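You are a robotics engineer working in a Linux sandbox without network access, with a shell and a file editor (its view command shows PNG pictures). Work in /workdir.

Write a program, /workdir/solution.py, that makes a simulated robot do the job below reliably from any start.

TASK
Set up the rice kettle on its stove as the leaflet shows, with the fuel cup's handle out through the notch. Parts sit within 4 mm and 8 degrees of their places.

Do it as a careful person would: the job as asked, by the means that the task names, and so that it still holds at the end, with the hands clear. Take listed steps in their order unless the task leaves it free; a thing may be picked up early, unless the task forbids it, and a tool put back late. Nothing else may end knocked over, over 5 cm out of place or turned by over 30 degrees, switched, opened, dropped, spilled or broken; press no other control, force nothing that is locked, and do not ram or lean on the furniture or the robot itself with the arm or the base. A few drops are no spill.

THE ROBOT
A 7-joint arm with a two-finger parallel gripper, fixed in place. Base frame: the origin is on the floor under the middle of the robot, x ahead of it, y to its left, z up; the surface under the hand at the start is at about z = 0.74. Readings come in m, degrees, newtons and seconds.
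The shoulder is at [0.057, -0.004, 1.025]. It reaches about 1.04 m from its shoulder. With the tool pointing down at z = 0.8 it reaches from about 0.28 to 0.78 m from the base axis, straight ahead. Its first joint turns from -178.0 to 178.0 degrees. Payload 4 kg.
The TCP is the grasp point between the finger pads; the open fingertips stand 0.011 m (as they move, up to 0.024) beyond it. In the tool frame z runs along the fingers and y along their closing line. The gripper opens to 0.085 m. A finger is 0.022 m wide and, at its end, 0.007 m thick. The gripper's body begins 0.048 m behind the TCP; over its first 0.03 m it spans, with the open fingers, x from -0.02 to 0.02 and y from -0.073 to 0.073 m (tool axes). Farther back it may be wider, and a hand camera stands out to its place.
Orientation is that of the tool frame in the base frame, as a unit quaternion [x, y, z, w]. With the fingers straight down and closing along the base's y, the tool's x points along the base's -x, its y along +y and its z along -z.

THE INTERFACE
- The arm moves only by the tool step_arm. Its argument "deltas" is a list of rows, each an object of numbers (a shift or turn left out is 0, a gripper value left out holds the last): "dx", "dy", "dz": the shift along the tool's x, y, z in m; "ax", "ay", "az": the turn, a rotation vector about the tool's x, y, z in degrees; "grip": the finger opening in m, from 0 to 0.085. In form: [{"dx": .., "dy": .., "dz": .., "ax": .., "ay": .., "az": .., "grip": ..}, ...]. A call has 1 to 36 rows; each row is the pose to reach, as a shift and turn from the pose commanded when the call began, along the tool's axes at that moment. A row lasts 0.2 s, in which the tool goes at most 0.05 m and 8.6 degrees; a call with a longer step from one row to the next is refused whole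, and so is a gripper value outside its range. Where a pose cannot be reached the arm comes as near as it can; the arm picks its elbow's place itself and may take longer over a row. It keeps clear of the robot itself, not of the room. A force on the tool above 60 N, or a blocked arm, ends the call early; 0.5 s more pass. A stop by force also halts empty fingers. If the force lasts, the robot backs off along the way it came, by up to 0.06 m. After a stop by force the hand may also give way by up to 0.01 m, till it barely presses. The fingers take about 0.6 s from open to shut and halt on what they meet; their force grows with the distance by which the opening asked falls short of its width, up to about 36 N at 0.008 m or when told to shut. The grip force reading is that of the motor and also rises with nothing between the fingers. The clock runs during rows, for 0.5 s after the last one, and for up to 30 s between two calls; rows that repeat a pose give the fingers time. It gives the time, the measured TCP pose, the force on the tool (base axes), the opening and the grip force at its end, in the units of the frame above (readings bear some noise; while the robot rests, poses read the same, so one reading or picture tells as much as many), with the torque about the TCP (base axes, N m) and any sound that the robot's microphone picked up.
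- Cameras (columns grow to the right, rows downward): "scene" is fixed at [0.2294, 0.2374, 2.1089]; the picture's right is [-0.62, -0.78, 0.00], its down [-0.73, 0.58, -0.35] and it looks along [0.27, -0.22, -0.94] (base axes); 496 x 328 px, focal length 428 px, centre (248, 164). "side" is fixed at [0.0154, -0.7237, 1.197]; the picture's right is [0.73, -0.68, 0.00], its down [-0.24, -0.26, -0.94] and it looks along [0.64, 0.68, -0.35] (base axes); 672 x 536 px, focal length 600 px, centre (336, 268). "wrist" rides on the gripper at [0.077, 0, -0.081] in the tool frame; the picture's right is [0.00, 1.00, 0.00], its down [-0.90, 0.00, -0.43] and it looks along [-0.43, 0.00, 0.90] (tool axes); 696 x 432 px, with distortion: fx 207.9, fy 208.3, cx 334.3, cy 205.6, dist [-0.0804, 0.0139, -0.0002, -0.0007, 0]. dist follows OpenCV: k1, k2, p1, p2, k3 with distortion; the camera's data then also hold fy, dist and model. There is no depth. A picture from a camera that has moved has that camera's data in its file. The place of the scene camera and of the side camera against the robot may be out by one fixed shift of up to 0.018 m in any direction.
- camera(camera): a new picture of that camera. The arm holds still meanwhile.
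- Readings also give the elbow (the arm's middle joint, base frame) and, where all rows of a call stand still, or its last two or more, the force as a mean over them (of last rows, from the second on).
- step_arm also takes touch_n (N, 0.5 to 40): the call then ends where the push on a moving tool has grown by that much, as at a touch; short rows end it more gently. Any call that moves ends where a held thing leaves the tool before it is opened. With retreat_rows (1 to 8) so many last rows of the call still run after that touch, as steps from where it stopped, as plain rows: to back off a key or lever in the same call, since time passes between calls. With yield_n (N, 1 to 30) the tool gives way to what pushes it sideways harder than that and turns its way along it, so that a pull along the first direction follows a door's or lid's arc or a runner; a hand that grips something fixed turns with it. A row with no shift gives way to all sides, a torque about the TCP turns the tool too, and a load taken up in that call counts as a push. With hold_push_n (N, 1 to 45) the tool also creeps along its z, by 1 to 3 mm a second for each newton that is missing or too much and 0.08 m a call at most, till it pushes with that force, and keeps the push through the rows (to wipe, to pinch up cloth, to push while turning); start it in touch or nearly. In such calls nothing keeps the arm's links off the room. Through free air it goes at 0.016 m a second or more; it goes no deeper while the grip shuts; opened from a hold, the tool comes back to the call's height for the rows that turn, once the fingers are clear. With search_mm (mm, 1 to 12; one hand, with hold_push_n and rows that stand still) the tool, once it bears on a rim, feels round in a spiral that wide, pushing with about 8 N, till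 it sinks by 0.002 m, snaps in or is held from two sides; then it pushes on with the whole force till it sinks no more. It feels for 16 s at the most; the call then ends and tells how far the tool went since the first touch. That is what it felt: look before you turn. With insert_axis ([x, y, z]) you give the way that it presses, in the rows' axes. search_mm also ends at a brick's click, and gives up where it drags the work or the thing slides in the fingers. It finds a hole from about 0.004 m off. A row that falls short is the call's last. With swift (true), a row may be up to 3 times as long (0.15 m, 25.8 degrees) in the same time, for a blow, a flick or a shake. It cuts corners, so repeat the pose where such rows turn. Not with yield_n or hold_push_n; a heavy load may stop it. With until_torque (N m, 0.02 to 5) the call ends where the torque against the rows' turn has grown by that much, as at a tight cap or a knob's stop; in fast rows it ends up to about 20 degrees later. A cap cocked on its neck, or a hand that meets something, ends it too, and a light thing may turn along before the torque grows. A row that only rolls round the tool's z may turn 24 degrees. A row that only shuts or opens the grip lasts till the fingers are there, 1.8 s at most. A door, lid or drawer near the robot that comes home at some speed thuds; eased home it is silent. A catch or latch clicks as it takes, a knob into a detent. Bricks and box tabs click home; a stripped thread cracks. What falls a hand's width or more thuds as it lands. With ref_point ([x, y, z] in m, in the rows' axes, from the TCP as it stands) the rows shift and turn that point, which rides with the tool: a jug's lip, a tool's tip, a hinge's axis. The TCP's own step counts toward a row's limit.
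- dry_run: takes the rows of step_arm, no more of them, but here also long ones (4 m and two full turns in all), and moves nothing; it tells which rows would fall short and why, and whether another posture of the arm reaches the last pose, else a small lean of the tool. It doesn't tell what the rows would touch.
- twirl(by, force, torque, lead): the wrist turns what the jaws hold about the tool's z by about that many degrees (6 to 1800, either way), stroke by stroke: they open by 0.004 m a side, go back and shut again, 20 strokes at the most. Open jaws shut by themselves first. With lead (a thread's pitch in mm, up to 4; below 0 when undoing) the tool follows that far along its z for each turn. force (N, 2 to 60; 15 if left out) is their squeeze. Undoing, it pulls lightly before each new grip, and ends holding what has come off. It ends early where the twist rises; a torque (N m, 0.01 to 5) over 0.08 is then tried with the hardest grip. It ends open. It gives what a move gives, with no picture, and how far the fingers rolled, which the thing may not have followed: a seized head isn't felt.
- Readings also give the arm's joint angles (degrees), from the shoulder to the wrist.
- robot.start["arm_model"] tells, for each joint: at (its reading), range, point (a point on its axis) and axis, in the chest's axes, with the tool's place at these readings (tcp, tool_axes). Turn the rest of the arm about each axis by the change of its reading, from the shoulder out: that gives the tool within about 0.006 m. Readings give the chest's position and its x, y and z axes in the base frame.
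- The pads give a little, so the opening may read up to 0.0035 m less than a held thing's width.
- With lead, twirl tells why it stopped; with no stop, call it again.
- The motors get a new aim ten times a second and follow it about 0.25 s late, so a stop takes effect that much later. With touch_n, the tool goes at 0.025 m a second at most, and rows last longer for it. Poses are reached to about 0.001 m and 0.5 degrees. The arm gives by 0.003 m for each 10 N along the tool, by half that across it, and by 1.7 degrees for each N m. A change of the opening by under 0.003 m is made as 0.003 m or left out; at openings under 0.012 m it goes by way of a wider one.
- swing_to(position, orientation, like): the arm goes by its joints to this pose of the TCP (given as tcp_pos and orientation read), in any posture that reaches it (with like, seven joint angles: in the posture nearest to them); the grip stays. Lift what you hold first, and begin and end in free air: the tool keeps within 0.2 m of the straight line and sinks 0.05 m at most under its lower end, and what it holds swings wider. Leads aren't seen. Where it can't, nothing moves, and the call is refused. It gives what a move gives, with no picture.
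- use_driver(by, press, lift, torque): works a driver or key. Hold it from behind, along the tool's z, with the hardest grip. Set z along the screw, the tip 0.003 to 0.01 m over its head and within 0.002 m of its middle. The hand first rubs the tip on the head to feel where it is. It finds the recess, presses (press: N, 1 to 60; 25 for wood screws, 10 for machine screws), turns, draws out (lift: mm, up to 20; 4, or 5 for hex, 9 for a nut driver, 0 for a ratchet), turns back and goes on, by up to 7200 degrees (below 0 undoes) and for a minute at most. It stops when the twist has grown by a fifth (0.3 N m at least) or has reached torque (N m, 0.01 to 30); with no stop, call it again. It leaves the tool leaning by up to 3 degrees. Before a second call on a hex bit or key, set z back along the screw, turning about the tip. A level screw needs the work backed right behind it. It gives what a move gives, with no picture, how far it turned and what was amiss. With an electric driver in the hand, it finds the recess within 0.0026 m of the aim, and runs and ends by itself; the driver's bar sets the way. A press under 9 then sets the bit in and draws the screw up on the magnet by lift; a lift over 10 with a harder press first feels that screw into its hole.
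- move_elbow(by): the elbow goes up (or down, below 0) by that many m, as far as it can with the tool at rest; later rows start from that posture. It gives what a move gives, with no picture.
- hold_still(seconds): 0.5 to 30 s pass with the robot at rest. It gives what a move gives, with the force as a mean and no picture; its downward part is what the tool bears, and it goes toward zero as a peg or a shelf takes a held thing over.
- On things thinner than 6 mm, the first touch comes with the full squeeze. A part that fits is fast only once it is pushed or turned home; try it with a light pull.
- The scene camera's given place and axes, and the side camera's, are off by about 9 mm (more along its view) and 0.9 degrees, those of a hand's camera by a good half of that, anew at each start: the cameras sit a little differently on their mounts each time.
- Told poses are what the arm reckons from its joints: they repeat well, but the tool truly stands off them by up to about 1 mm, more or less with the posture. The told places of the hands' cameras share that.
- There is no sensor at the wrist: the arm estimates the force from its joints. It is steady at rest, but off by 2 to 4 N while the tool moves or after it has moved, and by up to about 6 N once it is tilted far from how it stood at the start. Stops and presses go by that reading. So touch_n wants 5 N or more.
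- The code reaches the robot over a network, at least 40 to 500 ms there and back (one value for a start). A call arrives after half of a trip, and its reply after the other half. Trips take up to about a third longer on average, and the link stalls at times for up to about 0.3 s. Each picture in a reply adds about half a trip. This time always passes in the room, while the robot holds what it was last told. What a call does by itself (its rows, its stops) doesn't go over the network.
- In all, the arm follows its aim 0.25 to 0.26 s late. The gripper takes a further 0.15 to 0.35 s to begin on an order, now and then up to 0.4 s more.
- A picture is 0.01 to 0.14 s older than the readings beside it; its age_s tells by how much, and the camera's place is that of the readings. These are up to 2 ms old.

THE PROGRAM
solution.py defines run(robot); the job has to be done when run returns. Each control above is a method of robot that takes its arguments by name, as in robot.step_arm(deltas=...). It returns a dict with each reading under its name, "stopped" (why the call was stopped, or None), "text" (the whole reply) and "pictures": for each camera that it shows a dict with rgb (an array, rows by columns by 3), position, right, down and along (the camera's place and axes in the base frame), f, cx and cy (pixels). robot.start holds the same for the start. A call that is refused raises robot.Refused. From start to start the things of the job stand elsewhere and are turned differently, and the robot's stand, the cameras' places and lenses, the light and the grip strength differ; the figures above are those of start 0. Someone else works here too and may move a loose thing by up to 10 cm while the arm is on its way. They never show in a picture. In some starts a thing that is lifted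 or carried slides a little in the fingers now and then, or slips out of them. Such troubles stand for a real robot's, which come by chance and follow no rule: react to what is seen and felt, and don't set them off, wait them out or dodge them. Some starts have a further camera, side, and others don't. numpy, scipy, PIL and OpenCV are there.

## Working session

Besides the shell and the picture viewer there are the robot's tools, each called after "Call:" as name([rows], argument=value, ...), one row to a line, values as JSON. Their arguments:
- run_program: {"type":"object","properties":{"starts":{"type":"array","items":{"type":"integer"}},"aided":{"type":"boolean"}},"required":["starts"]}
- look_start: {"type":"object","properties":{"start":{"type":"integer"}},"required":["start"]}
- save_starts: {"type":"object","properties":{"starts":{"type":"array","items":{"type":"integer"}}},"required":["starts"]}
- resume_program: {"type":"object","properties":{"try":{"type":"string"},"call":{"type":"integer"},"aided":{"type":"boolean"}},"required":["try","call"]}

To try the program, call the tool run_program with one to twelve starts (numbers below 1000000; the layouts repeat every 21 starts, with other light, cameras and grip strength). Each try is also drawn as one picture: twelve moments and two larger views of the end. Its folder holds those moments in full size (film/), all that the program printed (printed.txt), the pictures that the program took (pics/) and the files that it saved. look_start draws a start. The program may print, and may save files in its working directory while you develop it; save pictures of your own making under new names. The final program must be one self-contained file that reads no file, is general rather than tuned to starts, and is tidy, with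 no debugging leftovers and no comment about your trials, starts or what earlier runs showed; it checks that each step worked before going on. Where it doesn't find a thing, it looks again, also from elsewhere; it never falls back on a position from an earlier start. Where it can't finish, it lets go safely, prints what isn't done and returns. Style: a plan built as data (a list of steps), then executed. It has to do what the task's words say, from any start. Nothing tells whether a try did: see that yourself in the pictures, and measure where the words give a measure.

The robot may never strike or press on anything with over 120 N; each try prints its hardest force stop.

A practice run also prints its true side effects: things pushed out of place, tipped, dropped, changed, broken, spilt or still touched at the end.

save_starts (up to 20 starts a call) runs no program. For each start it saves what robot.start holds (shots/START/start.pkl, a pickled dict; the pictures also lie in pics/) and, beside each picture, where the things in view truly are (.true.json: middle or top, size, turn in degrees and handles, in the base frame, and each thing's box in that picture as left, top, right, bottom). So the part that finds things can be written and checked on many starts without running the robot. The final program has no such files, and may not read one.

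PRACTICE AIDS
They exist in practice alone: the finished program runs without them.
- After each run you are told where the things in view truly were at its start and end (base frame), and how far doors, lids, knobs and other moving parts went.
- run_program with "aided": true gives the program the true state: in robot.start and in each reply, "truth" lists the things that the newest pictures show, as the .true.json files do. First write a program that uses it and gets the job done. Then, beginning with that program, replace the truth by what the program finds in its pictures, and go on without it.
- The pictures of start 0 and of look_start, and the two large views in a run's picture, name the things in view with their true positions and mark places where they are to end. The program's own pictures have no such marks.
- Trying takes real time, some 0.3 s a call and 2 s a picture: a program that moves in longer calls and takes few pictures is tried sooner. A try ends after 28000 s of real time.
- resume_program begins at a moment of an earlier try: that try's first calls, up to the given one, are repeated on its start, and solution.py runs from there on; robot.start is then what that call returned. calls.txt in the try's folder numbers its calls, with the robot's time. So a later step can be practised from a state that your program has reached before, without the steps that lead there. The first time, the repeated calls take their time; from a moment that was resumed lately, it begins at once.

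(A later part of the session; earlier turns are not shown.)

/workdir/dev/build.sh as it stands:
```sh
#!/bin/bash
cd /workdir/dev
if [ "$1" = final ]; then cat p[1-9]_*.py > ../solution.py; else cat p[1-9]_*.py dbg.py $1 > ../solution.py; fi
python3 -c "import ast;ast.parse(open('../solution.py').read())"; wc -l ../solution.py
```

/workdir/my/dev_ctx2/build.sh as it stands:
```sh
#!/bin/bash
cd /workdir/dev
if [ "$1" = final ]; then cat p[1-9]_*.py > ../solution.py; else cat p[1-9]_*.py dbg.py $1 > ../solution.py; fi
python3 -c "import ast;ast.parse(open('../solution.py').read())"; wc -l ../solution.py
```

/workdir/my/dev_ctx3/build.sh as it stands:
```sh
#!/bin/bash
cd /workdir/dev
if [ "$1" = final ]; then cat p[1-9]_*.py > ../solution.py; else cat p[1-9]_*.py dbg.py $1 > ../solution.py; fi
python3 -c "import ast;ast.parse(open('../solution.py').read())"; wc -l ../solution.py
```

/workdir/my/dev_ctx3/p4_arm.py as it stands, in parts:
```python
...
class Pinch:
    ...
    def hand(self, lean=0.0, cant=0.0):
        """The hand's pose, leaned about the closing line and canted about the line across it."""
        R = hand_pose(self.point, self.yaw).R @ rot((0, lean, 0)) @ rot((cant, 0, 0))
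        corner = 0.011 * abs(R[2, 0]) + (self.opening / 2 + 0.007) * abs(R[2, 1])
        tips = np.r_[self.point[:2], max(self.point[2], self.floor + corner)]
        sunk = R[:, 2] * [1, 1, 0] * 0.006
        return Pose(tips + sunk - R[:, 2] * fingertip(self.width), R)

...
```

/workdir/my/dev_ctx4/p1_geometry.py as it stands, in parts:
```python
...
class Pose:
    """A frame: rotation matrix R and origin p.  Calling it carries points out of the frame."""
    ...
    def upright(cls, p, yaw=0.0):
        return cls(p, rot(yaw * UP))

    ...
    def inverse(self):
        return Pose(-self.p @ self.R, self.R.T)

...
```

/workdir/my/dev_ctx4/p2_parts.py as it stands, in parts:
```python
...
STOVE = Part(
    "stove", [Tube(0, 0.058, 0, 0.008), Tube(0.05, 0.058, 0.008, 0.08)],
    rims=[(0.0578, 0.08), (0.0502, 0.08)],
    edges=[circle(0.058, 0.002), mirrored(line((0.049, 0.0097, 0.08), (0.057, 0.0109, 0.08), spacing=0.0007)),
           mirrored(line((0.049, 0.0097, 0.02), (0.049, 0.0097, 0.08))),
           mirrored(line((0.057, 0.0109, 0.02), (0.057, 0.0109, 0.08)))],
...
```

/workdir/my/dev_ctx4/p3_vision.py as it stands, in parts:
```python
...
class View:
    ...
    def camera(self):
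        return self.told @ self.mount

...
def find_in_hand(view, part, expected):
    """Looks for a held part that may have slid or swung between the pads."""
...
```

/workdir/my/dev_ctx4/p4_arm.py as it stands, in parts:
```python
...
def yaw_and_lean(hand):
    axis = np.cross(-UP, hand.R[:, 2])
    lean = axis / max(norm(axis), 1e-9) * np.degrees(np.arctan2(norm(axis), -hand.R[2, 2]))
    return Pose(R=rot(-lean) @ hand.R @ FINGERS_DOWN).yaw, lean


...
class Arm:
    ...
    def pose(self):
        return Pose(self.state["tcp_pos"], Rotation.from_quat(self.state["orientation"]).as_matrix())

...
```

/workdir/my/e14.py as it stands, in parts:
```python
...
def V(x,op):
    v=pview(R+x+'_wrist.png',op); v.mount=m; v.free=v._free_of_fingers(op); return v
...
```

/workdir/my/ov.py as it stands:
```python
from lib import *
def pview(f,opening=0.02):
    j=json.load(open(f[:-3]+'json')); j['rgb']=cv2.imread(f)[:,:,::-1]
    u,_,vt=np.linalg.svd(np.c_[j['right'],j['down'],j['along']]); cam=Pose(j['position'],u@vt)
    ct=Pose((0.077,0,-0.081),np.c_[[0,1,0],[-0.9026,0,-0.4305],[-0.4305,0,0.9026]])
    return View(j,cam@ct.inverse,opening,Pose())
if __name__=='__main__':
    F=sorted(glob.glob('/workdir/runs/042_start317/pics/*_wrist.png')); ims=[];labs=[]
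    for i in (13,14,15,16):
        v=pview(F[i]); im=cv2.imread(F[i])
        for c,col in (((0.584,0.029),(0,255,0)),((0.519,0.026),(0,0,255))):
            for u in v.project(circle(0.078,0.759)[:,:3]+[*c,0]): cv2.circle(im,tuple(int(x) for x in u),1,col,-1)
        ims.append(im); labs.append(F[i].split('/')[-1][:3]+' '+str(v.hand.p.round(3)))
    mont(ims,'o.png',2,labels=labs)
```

View /workdir/my/o.png

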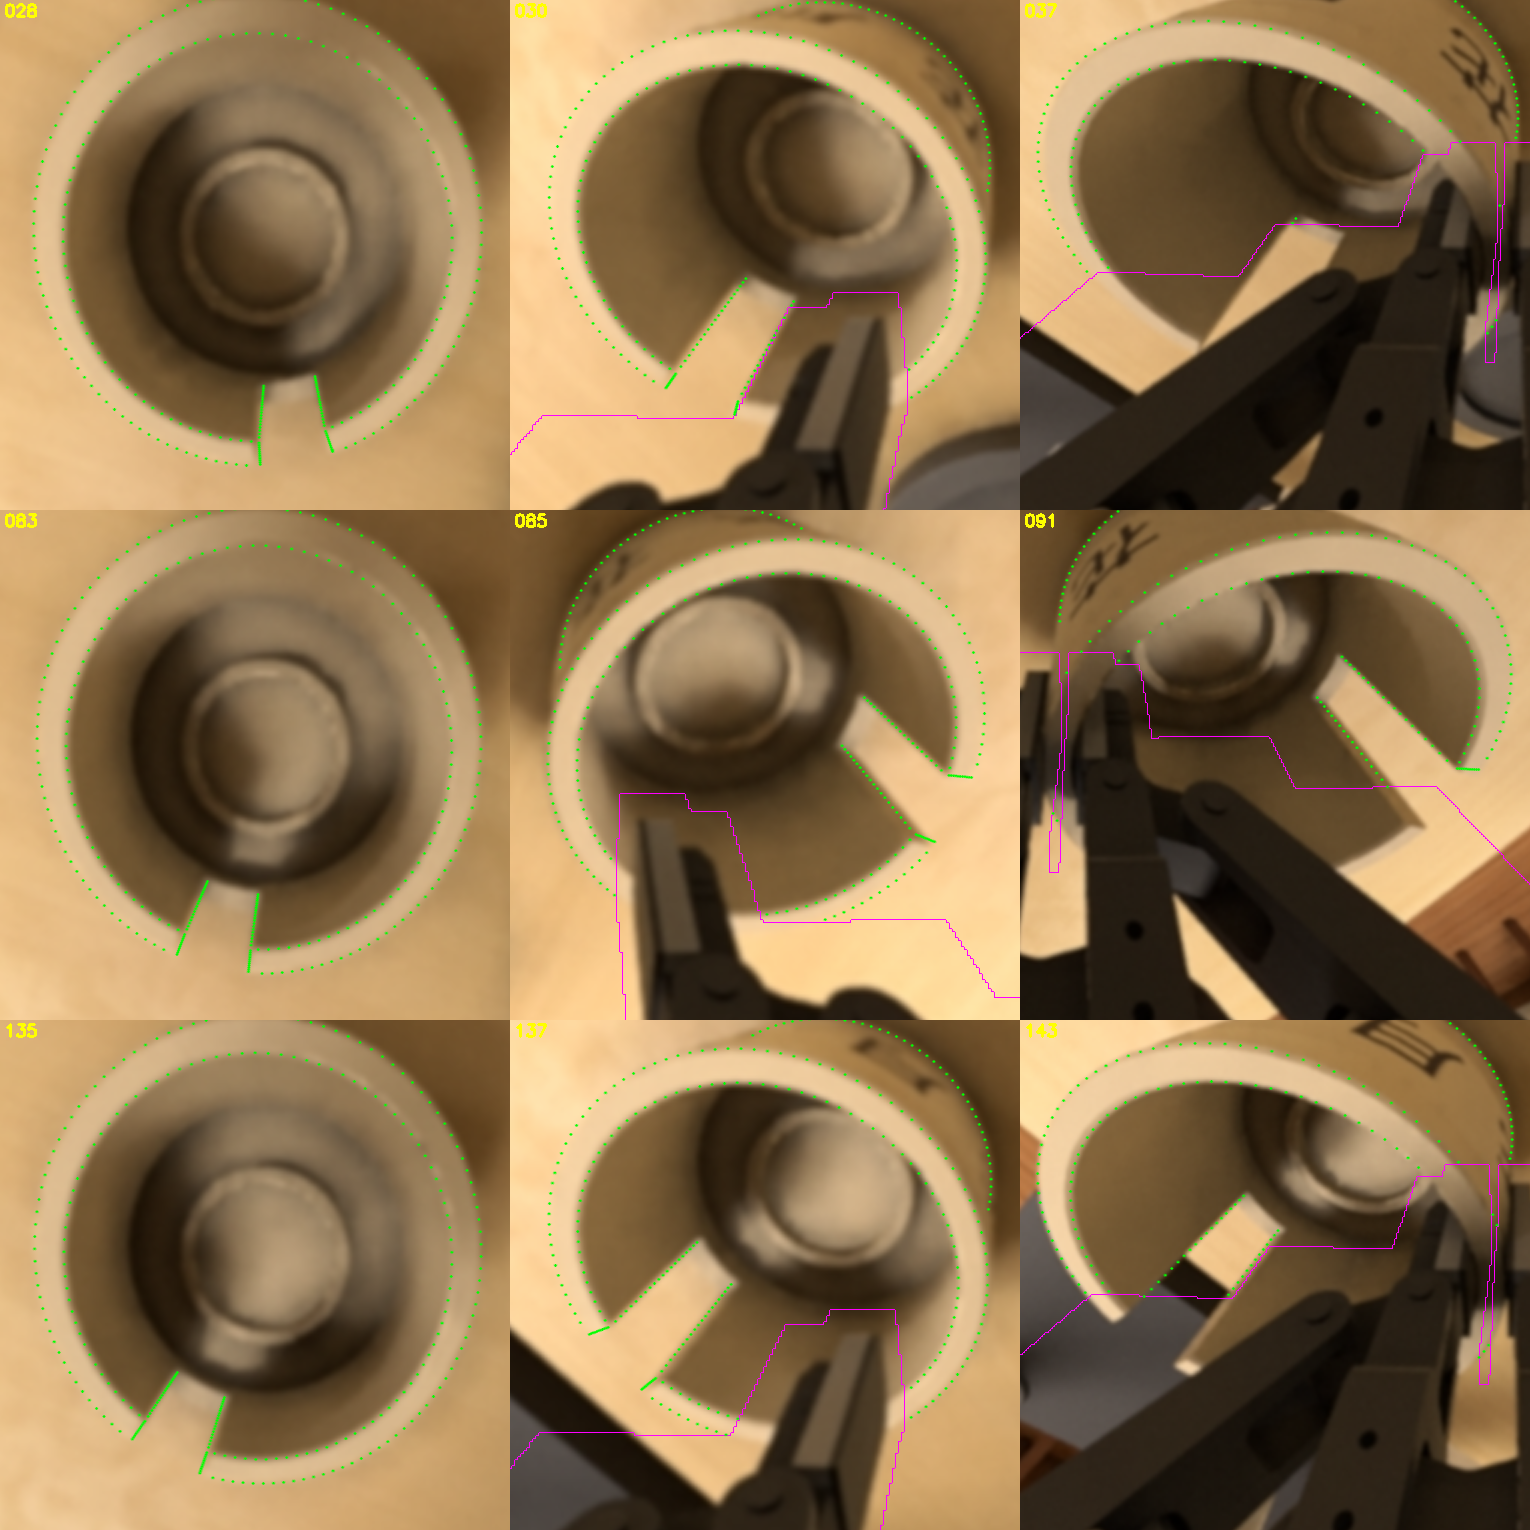

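```bash
cd /workdir/my; cat > e15.py <<'E'
from e14 import *
for c,h,g in (('037',('040','044'),((0.5432,0.1854,0.7654),-148.3)),('091',('094','097'),((0.5156,0.181,0.7649),-171.5)),('143',('145','148'),((0.3596,0.1316,0.7651),173.8))):
    v=V(c,.009); s=find_in_hand(v,STOVE,Pose.upright(*g)); hp=v.hand.inverse@s.pose
    for x in h:
        v=V(x,.009); s=find_in_hand(v,STOVE,v.hand@hp); print(x,s.pose.p.round(4),round(s.pose.yaw,1),round(s.pose.tilt,1),round(s.quality,2),'hand',v.hand.p.round(4),round(yaw_and_lean(v.hand)[0],1))
E
python3 e15.py; sed -n 20,50p ../runs/043_start2155/calls.txt | tr '\n' ';'; echo; for f in ../runs/039*/trace.txt ../runs/04[01]*/trace.txt; do echo $(echo $f | cut -d/ -f3) $(grep -m1 "seated stove" $f | cut -c12-) $(grep -m1 "sits stove" $f | cut -c22-); done
```

```text
040 [0.5324 0.0998 0.7805] -179.7 0.3 0.61 hand [0.5596 0.0535 0.8568] -149.9
044 [ 0.5168 -0.028   0.7715] 179.4 1.3 0.62 hand [ 0.5426 -0.0752  0.8493] -150.6
094 [0.5166 0.0999 0.7842] -179.5 0.3 0.59 hand [0.5684 0.1138 0.8582] 105.3
097 [ 0.517  -0.0286  0.7711] -179.8 0.6 0.49 hand [ 0.5693 -0.0157  0.8461] 104.9
145 [0.4258 0.0641 0.7837] 179.5 0.0 0.61 hand [0.4719 0.0377 0.8583] -120.1
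148 [ 0.5164 -0.0287  0.7713] -179.9 0.4 0.63 hand [ 0.5624 -0.0549  0.8461] -119.6
20 57.4 s step_arm;21 57.8 s camera;22 62.3 s step_arm;23 62.6 s camera;24 64.8 s step_arm;25 67.6 s step_arm;26 69.3 s step_arm;27 71.6 s step_arm;28 71.9 s camera;29 74.9 s step_arm;30 75.2 s camera;31 78.6 s step_arm;32 80.2 s step_arm;33 80.6 s camera;34 82.7 s step_arm;35 84.2 s step_arm;36 86.7 s step_arm;37 88.2 s step_arm;38 90.4 s step_arm;39 92.5 s step_arm;40 95.8 s step_arm;41 96.1 s camera;42 98.5 s step_arm;43 98.8 s camera;44 104.0 s step_arm;45 104.4 s camera;46 106.5 s step_arm;47 109.4 s step_arm;48 110.8 s step_arm;49 113.1 s step_arm;50 113.5 s camera;
039_start34 seated stove [ 1.3 0.1 -0.3] [0.7, 0.0, -2.7] True [ 0.4 0.6 -0. ] tilt 0.0 turn -0.8 q0.65 s0.68 err [-0.7 0.4 -0.2] 0.2
039_start35 seated stove [0.8 0.3 0. ] [1.4, -1.7, -0.8] True [ 0.5 -0. -0. ] tilt 0.0 turn -1.5 q0.68 s0.67 err [-0.4 0.6 -0.2] -0.5
039_start36 seated stove [-0.3 0. 0.3] [0.9, -1.7, 4.8] True [-0.4 -0.6 -0. ] tilt 0.0 turn -1.6 q0.65 s0.67 err [ 0.2 -0.1 -0.1] -0.6
039_start37 seated stove [0.6 0.2 0. ] [1.3, -1.2, 1.4] True [ 0.1 0.2 -0. ] tilt 0.0 turn -0.8 q0.65 s0.67 err [-0.2 0. -0.2] 0.2
039_start38 seated stove [ 0.7 -0.3 -0.6] [-2.1, 0.3, 0.7] True [ 0.4 -0.4 -0. ] tilt 0.0 turn 0.0 q0.66 s0.68 err [-0.4 -0.1 -0.3] 1.0
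039_start39 seated stove [ 0.5 -0.9 -0.2] [-1.1, -1.1, -2.4] True [ 0.1 -0.6 -0. ] tilt 0.0 turn -1.1 q0.62 s0.67 err [ 0.4 0.1 -0.2] -1.1
039_start40 seated stove [ 0.5 -0.4 -0.1] [0.3, -1.1, -0.6] True [ 0.1 0.3 -0. ] tilt 0.0 turn 2.4 q0.72 s0.67 err [-1.5 -0.6 -0.3] -0.1
039_start42 seated stove [ 0.6 -0.4 0. ] [2.3, -1.2, 2.7] True [-0.5 -0.1 0. ] tilt 0.0 turn -0.5 q0.68 s0.68 err [ 0.2 -0.1 -0.2] 1.0
039_start43 seated stove [ 0.3 -0.1 0.5] [3.6, 1.8, 2.9] True [-1.1 -0.3 0. ] tilt 0.0 turn 0.1 q0.68 s0.67 err [-0.3 0.4 -0.1] -0.4
039_start44 seated stove [0.2 0.4 0.2] [-0.3, -2.3, 2.4] True [ 0.4 0.1 -0. ] tilt 0.0 turn -2.0 q0.64 s0.68 err [-0.1 0.2 -0.3] -1.0
039_start45 seated stove [0.1 0.2 0.3] [-0.8, 0.9, 1.6] True [ 0.2 -0.3 -0. ] tilt 0.0 turn -0.4 q0.65 s0.68 err [-0.9 -0.6 -0.3] 1.1
039_start53 seated stove [-0. -0.6 0.4] [1.9, -2.1, 1.6] True [-1. -0.9 -0. ] tilt 0.0 turn -0.4 q0.57 s0.65 err [-1.1 0.8 -0.2] -0.9
040_start46 seated stove [0.2 0.3 0. ] [-0.7, 1.0, -0.5] True [-0.2 1.2 -0. ] tilt 0.0 turn 0.1 q0.67 s0.65 err [-0.4 0.6 -0.2] 1.1
040_start47 seated stove [ 0.2 -0.8 -0.1] [1.0, 0.8, 1.1] True [-0.3 0.8 0. ] tilt 0.0 turn 0.5 q0.68 s0.66 err [ 0.2 1.1 -0.2] 1.0
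040_start48 seated stove [0.1 0.1 0.7] [1.3, -0.5, 2.0] True [-0.1 0.7 0. ] tilt 0.0 turn -1.2 q0.67 s0.67 err [-0.8 -0.5 0. ] 0.3
040_start49 seated stove [ 0.1 0.3 -0.1] [-2.1, 0.2, -0.2] True [-0.5 0.3 0. ] tilt 0.0 turn -0.9 q0.68 s0.67 err [ 0. 0.3 -0.2] 0.1
040_start50 seated stove [-0.2 -0.6 -0.2] [-2.2, -1.9, -1.7] True [-0.3 -0.9 -0. ] tilt 0.0 turn -2.9 q0.66 s0.66 err [ 0. -0.2 -0.2] -0.4
040_start51 seated stove [ 0.4 0.2 -0.8] [-1.9, -0.6, 0.0] True [ 0.6 -0.3 -0. ] tilt 0.0 turn -4.4 q0.62 s0.68 err [ 0.8 0.3 -0.2] 0.6
040_start52 seated stove [ 0. -0.1 -0.1] [0.9, 2.1, 0.2] True [-0.1 0.2 -0. ] tilt 0.0 turn -0.7 q0.72 s0.68 err [-0.1 -0.5 0.1] -0.2
040_start54 seated stove [ 0.5 -0.1 -0.3] [0.7, 0.2, -0.2] True [ 0.7 -0.6 -0. ] tilt 0.0 turn -0.5 q0.65 s0.65 err [ 0.5 0.6 -0.2] 0.0
040_start55 seated stove [-0.2 0.4 -0.7] [1.9, 2.6, 0.1] True [-0.3 -0.3 -0. ] tilt 0.0 turn -0.1 q0.64 s0.68 err [-0.4 -0.1 -0.3] -0.6
040_start56 seated stove [ 0.1 -0.2 -0.8] [1.1, -1.2, -4.8] True [ 0.4 -0.6 -0. ] tilt 0.0 turn -1.7 q0.63 s0.67 err [-0.6 0.2 -0.2] -0.2
040_start57 seated stove [0.3 0.1 1.8] [-2.6, 0.4, 2.9] True [-0.5 -1. -0. ] tilt 0.0 turn 2.0 q0.63 s0.66 err [-0.6 -0.3 -0.2] 1.0
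040_start58 seated stove [-0.1 0.6 -0.4] [2.3, 2.9, 0.0] True [-0.9 -0.1 0. ] tilt 0.0 turn -0.5 q0.62 s0.68 err [ 0. 0.1 -0.2] 0.5
041_start61 seated stove [ 0.2 -0.3 0.6] [-0.1, 0.6, 3.1] True [-0.4 0.5 -0. ] tilt 0.0 turn 1.3 q0.71 s0.68 err [-0.8 0.9 -0.4] 0.3
041_start67 seated stove [ 0.1 -0.1 -0.1] [-1.1, 0.0, 1.1] True [-0.4 0.7 -0. ] tilt 0.0 turn 1.3 q0.70 s0.67 err [-0.5 0.9 -0.1] 1.3
041_start71 seated stove [ 0.2 -0.2 -0.8] [-0.6, 2.6, -0.6] True [ 0.3 -1.1 -0. ] tilt 0.0 turn -0.7 q0.67 s0.65 err [-0.5 -0. -0.4] -0.7
041_start77 seated stove [ 0.3 0.5 -0.4] [0.9, -0.5, 0.9] True [-0.7 -0.7 0. ] tilt 0.0 turn -1.6 q0.64 s0.67 err [-0.7 0.8 -0.1] -0.6
```

```bash
cd /workdir; cp solution.py my/final_bbae.py; cat > solution.py <<'E'
def run(robot):
    s=robot.start
    r=robot.camera(camera="wrist")
    print(s.get("tcp_pos"),s.get("orientation"),s.get("width"),s.get("wrist_force"),s.get("ft_torque"))
    print([(t["centre"],t["yaw"],t.get("tilt")) for t in r["truth"] if t["name"]=="clay stove"])
E
```

```text
(no output)
```

Call:
resume_program(try="043_start2155", call=36, aided=true)

```text
start 2155: the program ran to its end; ended at 87 s after 1 calls; force stops 0; side effects: ks stove is still touched; picture: runs/044_start2155/film.png
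truly, at the start (base frame, m): round stove slab middle [0.517, -0.03, 0.749], turned 79.0 degrees; clay stove middle [0.544, 0.185, 0.78], turned -59.0 degrees; iron fuel cup middle [0.602, 0.341, 0.753], turned 61.0 degrees; blue fuel block middle [0.517, -0.34, 0.755], turned 174.0 degrees; iron stove ring middle [0.724, 0.087, 0.749], turned -177.0 degrees; flanged rice kettle middle [0.505, -0.234, 0.776], turned 175.0 degrees; steamer insert middle [0.7, -0.335, 0.755], turned 62.0 degrees; wooden kettle lid middle [0.701, -0.115, 0.761], turned 96.0 degrees
truly, at the end (base frame, m): round stove slab middle [0.517, -0.03, 0.749], turned 79.0 degrees; clay stove middle [0.516, -0.029, 0.792], turned -83.0 degrees; iron fuel cup middle [0.602, 0.341, 0.753], turned 61.0 degrees; blue fuel block middle [0.517, -0.34, 0.755], turned 174.0 degrees; iron stove ring middle [0.724, 0.087, 0.749], turned -177.0 degrees; flanged rice kettle middle [0.505, -0.234, 0.776], turned 175.0 degrees; steamer insert middle [0.7, -0.335, 0.755], turned 62.0 degrees; wooden kettle lid middle [0.701, -0.115, 0.761], turned 96.0 degrees; leaflet middle [0.931, 0.046, 0.873], turned -89.0 degrees
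[0.5434, -0.0751, 0.8293] [0.966, 0.258, -0.003, -0.003] 0.0075 [1.8, 0.3, 1.0] [-0.23, 0.33, 0.34]
[([0.516, -0.029, 0.792], -83.0, 0)]
```

Call:
resume_program(try="043_start2155", call=37, aided=true)

```text
start 2155: the program ran to its end; ended at 89 s after 1 calls; force stops 0; side effects: none; picture: runs/045_start2155/film.png
truly, at the start (base frame, m): round stove slab middle [0.517, -0.03, 0.749], turned 79.0 degrees; clay stove middle [0.544, 0.185, 0.78], turned -59.0 degrees; iron fuel cup middle [0.602, 0.341, 0.753], turned 61.0 degrees; blue fuel block middle [0.517, -0.34, 0.755], turned 174.0 degrees; iron stove ring middle [0.724, 0.087, 0.749], turned -177.0 degrees; flanged rice kettle middle [0.505, -0.234, 0.776], turned 175.0 degrees; steamer insert middle [0.7, -0.335, 0.755], turned 62.0 degrees; wooden kettle lid middle [0.701, -0.115, 0.761], turned 96.0 degrees
truly, at the end (base frame, m): round stove slab middle [0.517, -0.03, 0.749], turned 79.0 degrees; clay stove middle [0.516, -0.029, 0.792], turned -83.0 degrees; iron fuel cup middle [0.602, 0.341, 0.753], turned 61.0 degrees; blue fuel block middle [0.517, -0.34, 0.755], turned 174.0 degrees; iron stove ring middle [0.724, 0.087, 0.749], turned -177.0 degrees; flanged rice kettle middle [0.505, -0.234, 0.776], turned 175.0 degrees; steamer insert middle [0.7, -0.335, 0.755], turned 62.0 degrees; wooden kettle lid middle [0.701, -0.115, 0.761], turned 96.0 degrees; leaflet middle [0.931, 0.046, 0.873], turned -89.0 degrees
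[0.5434, -0.0752, 0.8282] [0.966, 0.258, -0.003, -0.003] 0.018 [2.7, -0.5, 2.3] [0.01, 0.44, 0.36]
[([0.516, -0.029, 0.792], -83.0, 0)]
```

```bash
cd /workdir/dev && ./build.sh final && md5sum /workdir/solution.py /workdir/my/final_bbae.py && wc -l /workdir/solution.py && ls /workdir/dev /workdir/runs | tail -60
```

```text
1569 ../solution.py
bbae5c352a55f863ddcb9d0462a70e54  /workdir/solution.py
bbae5c352a55f863ddcb9d0462a70e54  /workdir/my/final_bbae.py
1569 /workdir/solution.py
033_start22
034_start22
035_start22
036_start22
037_start22
038_start22
039_start34
039_start35
039_start36
039_start37
039_start38
039_start39
039_start40
039_start42
039_start43
039_start44
039_start45
039_start53
040_start46
040_start47
040_start48
040_start49
040_start50
040_start51
040_start52
040_start54
040_start55
040_start56
040_start57
040_start58
041_start61
041_start67
041_start71
041_start77
042_start105
042_start1059
042_start1165
042_start20
042_start211
042_start317
042_start423
042_start529
042_start635
042_start741
042_start847
042_start953
043_start2111
043_start2133
043_start2155
043_start2177
043_start2199
043_start2221
043_start2243
043_start2265
043_start2287
043_start2309
043_start2310
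043_start2332
044_start2155
045_start2155
```

```bash
cd /workdir && sed -n 1,520p solution.py
```

```text
"""Sets up the rice kettle set in the leaflet's order: stove, fuel cup, fuel, ring, kettle, steamer, lid.

The parts are found by fitting their known shapes to the hand camera's pictures.  Each is measured
before it is gripped, again in the hand just over its seat, and once more after it is let go.
A part that has been moved, has slipped or does not sit right is found again and placed afresh.
Lengths are in metres and angles in degrees.
"""
from collections import Counter
from contextlib import suppress
from dataclasses import dataclass
from functools import lru_cache
from itertools import product, takewhile

import cv2
import numpy as np
from scipy.spatial.transform import Rotation

TABLE_Z = 0.74
UP = np.array([0.0, 0.0, 1.0])


# ------------------------------------------------------------------------------------------ geometry

def rot(vector):
    return Rotation.from_rotvec(vector, degrees=True).as_matrix()


def rotvec(matrix):
    return Rotation.from_matrix(matrix).as_rotvec(degrees=True)


def heading(yaw):
    return np.array([np.cos(np.radians(yaw)), np.sin(np.radians(yaw)), 0.0])


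def bearing(vector):
    return np.degrees(np.arctan2(vector[1], vector[0]))


def wrap(angle, period=360.0):
    return (angle + period / 2) % period - period / 2


def norm(vectors):
    return np.linalg.norm(vectors, axis=-1)


class Pose:
    """A frame: rotation matrix R and origin p.  Calling it carries points out of the frame."""

    def __init__(self, p=(0.0, 0.0, 0.0), R=np.eye(3)):
        self.p, self.R = np.array(p, float), R

    @classmethod
    def upright(cls, p, yaw=0.0):
        return cls(p, rot(yaw * UP))

    @classmethod
    def of_step(cls, step):
        return cls(step[:3], rot(step[3:]))

    def __call__(self, points):
        return np.asarray(points) @ self.R.T + self.p

    def __matmul__(self, other):
        R = self.R @ other.R
        return Pose(self(other.p), 1.5 * R - 0.5 * R @ R.T @ R)  # keeps R orthonormal over long chains

    def __add__(self, shift):
        return Pose(self.p + shift, self.R)

    @property
    def inverse(self):
        return Pose(-self.p @ self.R, self.R.T)

    @property
    def yaw(self):
        return bearing((self.R[0, 0] + self.R[1, 1], self.R[1, 0] - self.R[0, 1]))

    @property
    def tilt(self):
        return np.degrees(np.arccos(np.clip(self.R[2, 2], -1, 1)))


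def slab_span(start, way, low, high):
    """The stretch of the parameter over which start + t * way lies between low and high."""
    way = np.where(np.abs(way) < 1e-9, 1e-9, way)
    first, second = (low - start) / way, (high - start) / way
    return np.minimum(first, second), np.maximum(first, second)


@dataclass
class Tube:
    """A solid round the z axis; a disc where the bore is 0."""
    bore: float
    radius: float
    foot: float
    top: float

    def blocks(self, points, eye, pad):
        way = eye - points
        enter, leave = slab_span(points[:, 2], way[:, 2], self.foot - pad, self.top + pad)
        enter, leave = np.maximum(enter, 0), np.minimum(leave, 1)
        flat, along = points[:, :2], way[:, :2]
        closest = np.clip(-(flat * along).sum(1) / ((along ** 2).sum(1) + 1e-12), enter, leave)
        near, first, last = (norm(flat + t[:, None] * along) for t in (closest, enter, leave))
        return (enter < leave) & (near < self.radius + pad) & (np.maximum(first, last) > self.bore - pad)

    def distance(self, points):
        r, z = norm(points[:, :2]), points[:, 2]
        across = np.maximum(r - self.radius, self.bore - r) if self.bore else r - self.radius
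        gaps = np.c_[across, np.maximum(z - self.top, self.foot - z)]
        return norm(np.maximum(gaps, 0)) + np.minimum(gaps.max(1), 0)

    def skin(self, spacing):
        levels = np.linspace(self.foot, self.top, 2 + int((self.top - self.foot) / spacing))
        return np.vstack([circle(self.radius, z, spacing=spacing)[:, :3] for z in levels])


class Box:
    """A solid given by its extents along x, y and z."""

    def __init__(self, x, y, z):
        self.low, self.high = np.sort([x, y, z]).T

    def blocks(self, points, eye, pad):
        enter, leave = slab_span(points, eye - points, self.low - pad, self.high + pad)
        return np.maximum(enter.max(1), 0) < np.minimum(leave.min(1), 1)

    def distance(self, points):
        gaps = np.maximum(self.low - points, points - self.high)
        return norm(np.maximum(gaps, 0)) + np.minimum(gaps.max(1), 0)

    def skin(self, spacing):
        axes = [np.linspace(a, b, 2 + int((b - a) / spacing)) for a, b in zip(self.low, self.high)]
        points = np.stack(np.meshgrid(*axes), -1).reshape(-1, 3)
        return points[self.distance(points) > -1e-6]


def circle(radius, z, gap=0.0, spacing=0.003):
    """Edge points and their tangents round the z axis, leaving out `gap` degrees to either side of x."""
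    count = max(12, int(2 * np.pi * radius / spacing))
    angles = (np.arange(count) + 0.5) * 2 * np.pi / count - np.pi
    angles = angles[np.abs(angles) > np.radians(gap)]
    c, s = np.cos(angles), np.sin(angles)
    return np.c_[radius * c, radius * s, z + 0 * c, -s, c, 0 * c]


def line(start, end, spacing=0.003):
    """Edge points and their tangents along a straight edge."""
    start, way = np.array(start), np.subtract(end, start)
    count = max(3, int(norm(way) / spacing))
    points = start + np.linspace(0, 1, count + 2)[1:-1, None] * way
    return np.c_[points, np.tile(way / norm(way), (count, 1))]


def outline(x, y, z):
    corners = [(x[0], y[0], z), (x[1], y[0], z), (x[1], y[1], z), (x[0], y[1], z)]
    return np.vstack([line(corners[i - 1], corners[i]) for i in range(4)])


def mirrored(edge):
    return np.vstack([edge, edge * [1, -1, 1, 1, -1, 1]])


# ------------------------------------------------------------------------------------------ the parts
# A part's frame stands at the middle of its foot, with x toward the front of the finished set.

@dataclass(eq=False, repr=False)
class Part:
    name: str
    solids: list
    rims: list           # (radius, height) of the round edges that show from above
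    edges: list          # further edges
    faces: list          # (colour, inner radius, outer radius, height) of what shows from above
    period: float = 0.0  # the turn after which it looks the same; 0 for a round part
    gap: float = 0.0     # half the angle over which the rims are broken at the front
    blanks: tuple = ()   # lines along which no edge shows

    def __post_init__(self):
        rims = [circle(radius, z, self.gap, min(0.003, radius / 6)) for radius, z in self.rims]
        self.points, self.tangents = np.hsplit(np.vstack(rims + self.edges), 2)
        self.traces = np.vstack(rims + self.edges + list(self.blanks))
        self.skin = np.vstack([solid.skin(0.012) for solid in self.solids])
        self.height = self.skin[:, 2].max()
        self.radius = max(solid.radius for solid in self.solids if isinstance(solid, Tube))

    def distance(self, points):
        return np.min([solid.distance(points) for solid in self.solids], axis=0)


SLAB = Part(
    "slab", [Tube(0, 0.078, 0, 0.012), Tube(0.0595, 0.078, 0.012, 0.019)],
    rims=[(0.0777, 0.019), (0.0594, 0.019)], edges=[circle(0.0777, 0.002)],
    faces=[("slate", 0, 0.074, 0.019)])
STOVE = Part(
    "stove", [Tube(0, 0.058, 0, 0.008), Tube(0.05, 0.058, 0.008, 0.08)],
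    rims=[(0.0578, 0.08), (0.0502, 0.08)],
    edges=[circle(0.058, 0.002), mirrored(line((0.049, 0.0097, 0.08), (0.057, 0.0109, 0.08), spacing=0.0007)),
           mirrored(line((0.049, 0.0097, 0.02), (0.049, 0.0097, 0.08))),
           mirrored(line((0.057, 0.0109, 0.02), (0.057, 0.0109, 0.08)))],
    faces=[("clay", 0.052, 0.056, 0.08)], period=360, gap=13,
    blanks=[line((x, -0.007, 0.08), (x, 0.007, 0.08), spacing=0.0007) for x in (0.05, 0.0576)])
CUP = Part(
    "fuel cup", [Tube(0, 0.024, 0, 0.008), Tube(0.0205, 0.024, 0.008, 0.023),
                 Box((0.024, 0.061), (-0.005, 0.005), (0.014, 0.02)),
                 Box((0.061, 0.094), (-0.007, 0.007), (0.013, 0.027))],
    rims=[(0.024, 0.0225)],
    edges=[circle(0.0237, 0.002, gap=15), mirrored(line((0.026, 0.005, 0.019), (0.06, 0.005, 0.019))),
           outline((0.061, 0.094), (-0.007, 0.007), 0.0252),
           line((0.094, -0.004, 0.0252), (0.094, 0.004, 0.0252), spacing=0.001)],
    faces=[("iron", 0, 0.021, 0.023)], period=360, gap=15)
FUEL = Part(
    "fuel block", [Tube(0, 0.018, 0, 0.03)],
    rims=[(0.0174, 0.0298)], edges=[circle(0.018, 0.0115), circle(0.018, 0.001)],
    faces=[("blue", 0, 0.015, 0.03)])
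RING = Part(
    "ring", [Tube(0.045, 0.049, 0, 0.008), Tube(0.045, 0.061, 0.008, 0.018)],
    rims=[(0.0609, 0.018), (0.0462, 0.018)], edges=[circle(0.0607, 0.0085), circle(0.045, 0)],
    faces=[("iron", 0.048, 0.058, 0.018)])
KETTLE = Part(
    "kettle", [Tube(0, 0.03, 0, 0.005), Tube(0.03, 0.04, 0.005, 0.03), Tube(0.04, 0.058, 0.03, 0.033),
               Tube(0.043, 0.046, 0.033, 0.072)],
    rims=[(0.046, 0.072), (0.0428, 0.072), (0.0583, 0.0327)], edges=[],
    faces=[("steel", 0, 0.044, 0.072), ("steel", 0.047, 0.055, 0.033)])
STEAMER = Part(
    "steamer", [Tube(0, 0.041, 0, 0.003), Tube(0, 0.003, 0.003, 0.016), Tube(0, 0.008, 0.016, 0.03)],
    rims=[(0.0411, 0.003), (0.0077, 0.029)], edges=[],
    faces=[("polished", 0.016, 0.038, 0.003), ("wood", 0, 0.005, 0.027)])
LID = Part(
    "lid", [Tube(0, 0.041, 0, 0.006), Tube(0, 0.053, 0.006, 0.018),
            Box((0.012, 0.024), (-0.047, 0.047), (0.018, 0.042)),
            Box((-0.024, -0.012), (-0.047, 0.047), (0.018, 0.042))],
    rims=[(0.053, 0.0185)],
    edges=[circle(0.053, 0.006), outline((0.012, 0.024), (-0.047, 0.047), 0.0402),
           outline((-0.024, -0.012), (-0.047, 0.047), 0.0402)],
    faces=[("wood", 0, 0.049, 0.025)], period=180)
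FUEL_MIDDLE = 0.015 * UP
PARTS = [SLAB, FUEL, LID, RING, CUP, KETTLE, STOVE, STEAMER]

# Mean and spread of log(red / green), log(blue / green) and log(green), all relative to the table top.
COLOURS = {
    "table": ((0.0, -0.01, 0.0), (0.06, 0.08, 0.6)),
    "paper": ((-0.12, 0.32, 0.1), (0.08, 0.1, 0.35)),
    "slate": ((-0.13, 0.32, -0.65), (0.09, 0.11, 0.45)),
    "clay": ((-0.05, 0.11, 0.1), (0.07, 0.11, 0.5)),
    "iron": ((-0.07, 0.2, -1.7), (0.14, 0.24, 0.6)),
    "blue": ((-0.7, 0.54, -0.1), (0.3, 0.25, 0.8)),
    "steel": ((-0.07, 0.2, -0.9), (0.1, 0.16, 0.7)),
    "polished": ((-0.04, 0.15, -0.3), (0.1, 0.16, 0.8)),
    "wood": ((0.2, -0.12, -0.65), (0.1, 0.13, 0.6)),
}


# ------------------------------------------------------------------------------------------ the hand

def fingertip(opening):
    """How far the fingertips stand beyond the TCP; they swing forward as the jaws shut."""
    return np.sqrt(0.057 ** 2 - (opening / 2 - 0.0055) ** 2) - 0.0328


def finger_boxes(opening):
    half, tip = opening / 2, fingertip(opening)
    boxes = [Box((-0.02, 0.02), (-0.04, 0.04), (-0.08, -0.048))]
    for side in (1, -1):
        boxes += [Box((-0.011, 0.011), (side * half, side * (half + 0.007)), (tip - 0.006, tip)),
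                  Box((-0.011, 0.011), (side * half, side * (half + 0.014)), (tip - 0.043, tip - 0.006)),
                  Box((-0.018, 0.018), (side * half, side * (half + 0.036)), (tip - 0.058, tip - 0.043)),
                  Box((-0.02, 0.02), (side * min(half, 0.025), side * (0.063 + 0.3 * half)), (-0.09, tip - 0.058))]
    return boxes


WRIST_BOXES = [Box((-0.053, 0.04), (-0.04, 0.04), (-0.13, -0.078)),
               Box((0.04, 0.1), (-0.018, 0.018), (-0.115, -0.07)),
               Box((-0.046, 0.083), (-0.047, 0.047), (-0.2, -0.128))]


# ------------------------------------------------------------------------------------------ vision

CELL = 0.0025
TABLE_GRID = np.moveaxis(np.mgrid[0.2:1.02:CELL, -0.7:0.78:CELL, 0:1], 0, -1)[:, :, 0]

# How far a pose may be from its guess: shifts along and turns about x, y and z.
AT_REST = np.array([0.01, 0.01, 0.0001, 0.05, 0.05, 10.0])
UNMOVED = np.array([0.003, 0.003, 0.0001, 0.05, 0.05, 1.0])
UNSETTLED = np.array([0.004, 0.004, 0.003, 2.5, 2.5, 4.0])
FALLEN = np.array([0.004, 0.004, 0.004, 6.0, 6.0, 6.0])
IN_HAND = np.array([0.002, 0.001, 0.002, 1.5, 2.0, 2.0])
MOUNT = np.array([0.005, 0.005, 0.005, 0.6, 0.6, 0.6])


class View:
    """A picture of the hand camera.  `mount` is the camera's true frame in its told frame."""

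    def __init__(self, picture, hand, opening, mount):
        u, _, vt = np.linalg.svd(np.c_[picture["right"], picture["down"], picture["along"]])
        self.told, self.hand, self.mount = Pose(picture["position"], u @ vt), hand, mount
        self.focal = np.array([picture["f"], picture.get("fy", picture["f"])])
        self.centre = np.array([picture["cx"], picture["cy"]])
        self.distortion = picture.get("dist", np.zeros(5))
        self.rgb = cv2.GaussianBlur(np.asarray(picture["rgb"], np.float32), (0, 0), 0.7)
        self.free = self._free_of_fingers(opening)
        self.tints = self._tints()
        self.blue = cv2.erode(np.clip((-self.tints[..., 0] - 0.15) / 0.2, 0, 1), np.ones((3, 3))) * self.free
        gx, gy = (cv2.Sobel(self.rgb, cv2.CV_32F, *order, scale=1 / 8) for order in ((1, 0), (0, 1)))
        level = cv2.blur(self.rgb.mean(2), (5, 5))[..., None] + 60
        self.slopes = np.dstack([(gx * gx).sum(2), (gx * gy).sum(2), (gy * gy).sum(2)]) / level ** 2

    @property
    def camera(self):
        return self.told @ self.mount

    def project(self, points):
        local = self.camera.inverse(points)
        depth = np.maximum(local[..., 2], 1e-3)
        x, y = local[..., 0] / depth, local[..., 1] / depth
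        k1, k2, p1, p2, k3 = self.distortion
        r2 = x * x + y * y
        gain = 1 + r2 * (k1 + r2 * (k2 + r2 * k3))
        bent = np.stack([x * gain + 2 * p1 * x * y + p2 * (r2 + 2 * x * x),
                         y * gain + 2 * p2 * x * y + p1 * (r2 + 2 * y * y)], -1)
        return np.clip(bent * self.focal + self.centre, -5000, 5000)

    def _free_of_fingers(self, opening):
        free = np.zeros(self.rgb.shape[:2], np.uint8)
        free[2:-2, 2:-2] = 1
        for box in finger_boxes(opening):
            pixels = self.project(self.hand(box.skin(0.03)))
            cv2.fillConvexPoly(free, cv2.convexHull(pixels.round().astype(np.int32)), 0)
        return cv2.erode(free, np.ones((9, 9), np.uint8)).astype(np.float32)

    def _tints(self):
        red, green, blue = np.moveaxis(np.log(self.rgb + 8), -1, 0)
        tints = np.dstack([red - green, blue - green, green])
        table = (TABLE_GRID[::5, ::5] + TABLE_Z * UP).reshape(-1, 3)
        table = table[(table[:, 0] < 0.8) & (np.abs(table[:, 1]) < 0.55)]
        samples = self.sample(tints, self.project(table[self.sees(table, {})]))
        return tints - np.median(samples[samples[:, 1] <= np.percentile(samples[:, 1], 80)], axis=0)

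    @staticmethod
    def sample(image, pixels):
        flat = pixels.astype(np.float32).reshape(-1, 2)
        rows = np.pad(flat, ((0, 256 - len(flat) % 256), (0, 0))).reshape(-1, 256, 2)
        values = cv2.remap(image, rows, None, cv2.INTER_LINEAR).reshape(-1, *image.shape[2:])
        return values[:len(flat)].reshape(pixels.shape[:-1] + image.shape[2:])

    def likeness(self, colour, pixels):
        mean, spread = COLOURS[colour]
        return np.exp(-0.5 * (((self.sample(self.tints, pixels) - mean) / spread) ** 2).sum(-1))

    def sees(self, points, scene, own=None):
        """Which points are in the picture, and hidden neither by the fingers nor by a part of the scene."""
        seen = self.sample(self.free, self.project(points)) > 0.99
        for part, pose in scene.items():
            local, eye = pose.inverse(points), pose.inverse(self.camera.p)
            for solid in part.solids:
                seen &= ~solid.blocks(local, eye, -0.0008 if part is own else 0.0003)
        return seen

    def normals(self, points, tangents):
        pixels = self.project(points)
        along = self.project(points + 0.001 * tangents) - pixels
        return pixels, along[..., ::-1] * [1, -1] / (norm(along)[..., None] + 1e-9)

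    def edginess(self, pixels, normals):
        """From 0 to 1, how clearly the picture has an edge across each normal."""
        xx, xy, yy = np.moveaxis(self.sample(self.slopes, pixels), -1, 0)
        nx, ny = np.moveaxis(normals, -1, 0)
        across = np.maximum(xx * nx * nx + 2 * xy * nx * ny + yy * ny * ny, 0)
        slope = np.sqrt(across)
        return slope / (slope + 0.015) * (across / (xx + yy + 4e-5)) ** 3

    def match(self, part, pose, scene, reach):
        """Pairs the part's visible edge points with the picture's edges up to `reach` pixels away."""
        points = pose(part.points)
        seen = self.sees(points, {**scene, part: pose}, own=part)
        pixels, normals = self.normals(points[seen], part.tangents[seen] @ pose.R.T)
        offsets = np.arange(-reach - 1, reach + 1.01, 0.25)
        profiles = sum(self.sample(self.rgb, (pixels + side * normals[:, ::-1] * [1, -1])[:, None]
                                   + offsets[:, None] * normals[:, None]) for side in (-1, 0, 1)) / 3
        steps, offsets = norm(profiles[:, 6:] - profiles[:, :-6]), offsets[3:-3]
        before, here, after, offsets = steps[:, :-2], steps[:, 1:-1], steps[:, 2:], offsets[1:-1]
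        peaks = here * (here >= before) * (here >= after) * np.exp(-0.5 * (offsets / reach) ** 2)
        best = np.arange(len(pixels)), peaks.argmax(1)
        fine = (before - after)[best] / np.minimum((before - 2 * here + after)[best], -1e-6) / 8
        found = pixels + (offsets[best[1]] + np.clip(fine, -0.25, 0.25))[:, None] * normals
        weights = (peaks[best] > 0) * self.edginess(found, normals)
        return Match(self, part.points[seen], found, normals, weights)


@dataclass
class Match:
    view: View
    points: np.ndarray
    found: np.ndarray
    normals: np.ndarray
    weights: np.ndarray

    def misses(self, pose):
        return ((self.view.project(pose(self.points)) - self.found) * self.normals).sum(1)

    def support(self, pose):
        return (self.weights * np.exp(-0.5 * self.misses(pose) ** 2)).sum()


def solve(misses, weights, step, spread, tolerance):
    """Robust least squares on pixel misses, for a step that is expected within about `spread` of zero."""
    for _ in range(3):
        errors = misses(step)
        slopes = np.array([misses(step + nudge) - errors for nudge in np.diag(spread / 100)]).T * 100
        weighted = slopes.T * weights / (1 + (errors / tolerance) ** 2) / 4
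        step = step - spread * np.linalg.solve(weighted @ slopes + np.eye(len(step)), weighted @ errors + step / spread)
    return step


@dataclass
class Sighting:
    pose: Pose
    quality: float  # from 0 to 1, how well the edges agree with the pictures
    shown: float    # the share of the part's edges that was in sight

    @property
    def sure(self):
        return self.quality > 0.35 and self.shown > 0.12


def without(scene, *parts):
    return {part: pose for part, pose in scene.items() if part not in parts}


def clearance(points, scene):
    return min((part.distance(pose.inverse(points)).min() for part, pose in scene.items()), default=1.0)


def on_table(part, pose):
    return pose + (TABLE_Z - pose(part.skin)[:, 2].min()) * UP


def judge(views, part, pose, scene):
    matches = [view.match(part, pose, scene, 1.5) for view in views]
    count = sum(len(match.points) for match in matches)
    return Sighting(pose, sum(match.support(pose) for match in matches) / max(count, 1),
                    count / len(part.points) / len(views))


def colour_match(view, part, pose, scene):
    """From 0 to 1, how well the faces of an upright part have their colours."""
    likeness = []
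    for colour, inner, outer, z in part.faces:
        points = pose(np.vstack([circle(r, z)[:, :3] for r in np.linspace(inner, outer, 4)]))
        seen = view.sees(points, without(scene, part))
        if seen.sum() > 5:
            likeness.append(view.likeness(colour, view.project(points[seen])).mean())
    return min(1.0, np.mean(likeness) / 0.4) if likeness else 1.0


def fit_group(views, group, scene, spread, pivot):
    """Settles the edges of a rigid group of parts on the pictures', moving the group in the frame `pivot`."""
    def posed(step):
        motion = pivot @ Pose.of_step(step) @ pivot.inverse
        return {part: motion @ pose for part, pose in group.items()}

    def misses(step):
        poses = posed(step)
        return np.concatenate([match.misses(poses[part]) for part, match in matches])

    step = np.zeros(6)
    for reach in (3, 2, 1.5):
        now = {**scene, **posed(step)}
        matches = [(part, view.match(part, now[part], now, reach)) for part, view in product(group, views)]
        step = solve(misses, np.concatenate([match.weights for _, match in matches]), step, spread, reach / 3)
    return posed(step)


def fit(views, part, guess, scene, spread, pivot=None):
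    return judge(views, part, fit_group(views, {part: guess}, scene, spread, pivot or guess)[part], scene)


def grid(reach, step, heights=(0.0,)):
    ticks = np.arange(-reach, reach + step / 2, step)
    return np.array(list(product(ticks, ticks, heights)))


def tilted(pose, pivot, tilts, ways=range(0, 360, 45)):
    """The pose tilted about a point of its own, by each of the angles in each of the ways."""
    return [pose @ Pose(pivot, rot(tilt * heading(way))) @ Pose(-pivot) for tilt, way in product(tilts, ways)]


def overlay(view, part, pose, shifts, scene):
    """How well the part's edges lie on the picture's and its blanks do not, for each of the shifts."""
    points, tangents = pose(part.traces[:, :3]), part.traces[:, 3:] @ pose.R.T
    seen = view.sees(points, {**scene, part: pose}, own=part)
    pixels, normals = view.normals(points[seen] + shifts[:, None], tangents[seen])
    return (view.edginess(pixels, normals) - 0.25) @ np.where(np.flatnonzero(seen) < len(part.points), 1.0, -1.0)


def best_overlay(views, part, poses, shifts, scene, handicap=0.0):
    scores = np.array([sum(overlay(view, part, pose, shifts, scene) for view in views) for pose in poses])
    pose, shift = np.unravel_index((scores * (1 - handicap)).argmax(), scores.shape)
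    return poses[pose] + shifts[shift]


def best_upright(views, part, guess, scene, reach):
    """The best overlay within `reach` of the guess, turned any way about the part's own axis."""
    pose = best_overlay(views, part, [guess], grid(reach, 0.00125), scene)
    if not part.period:
        return pose
    turns = [pose @ Pose(R=rot(yaw * UP)) for yaw in np.arange(0, part.period, 2.5)]
    return best_overlay(views, part, turns, grid(0.001, 0.001), scene)


def find_near(view, part, guess, scene, reach=0.01):
    return fit([view], part, best_upright([view], part, guess, scene, reach), scene, AT_REST)


def find_in_hand(view, part, expected):
    """Looks for a held part that may have slid or swung between the pads."""
    pads = view.hand @ Pose((0, 0, 0.015))
    first = fit([view], part, expected, {}, IN_HAND, pads)
    swings = np.arange(-15, 16, 1.5) if part is CUP else np.arange(-4, 5, 2)
```

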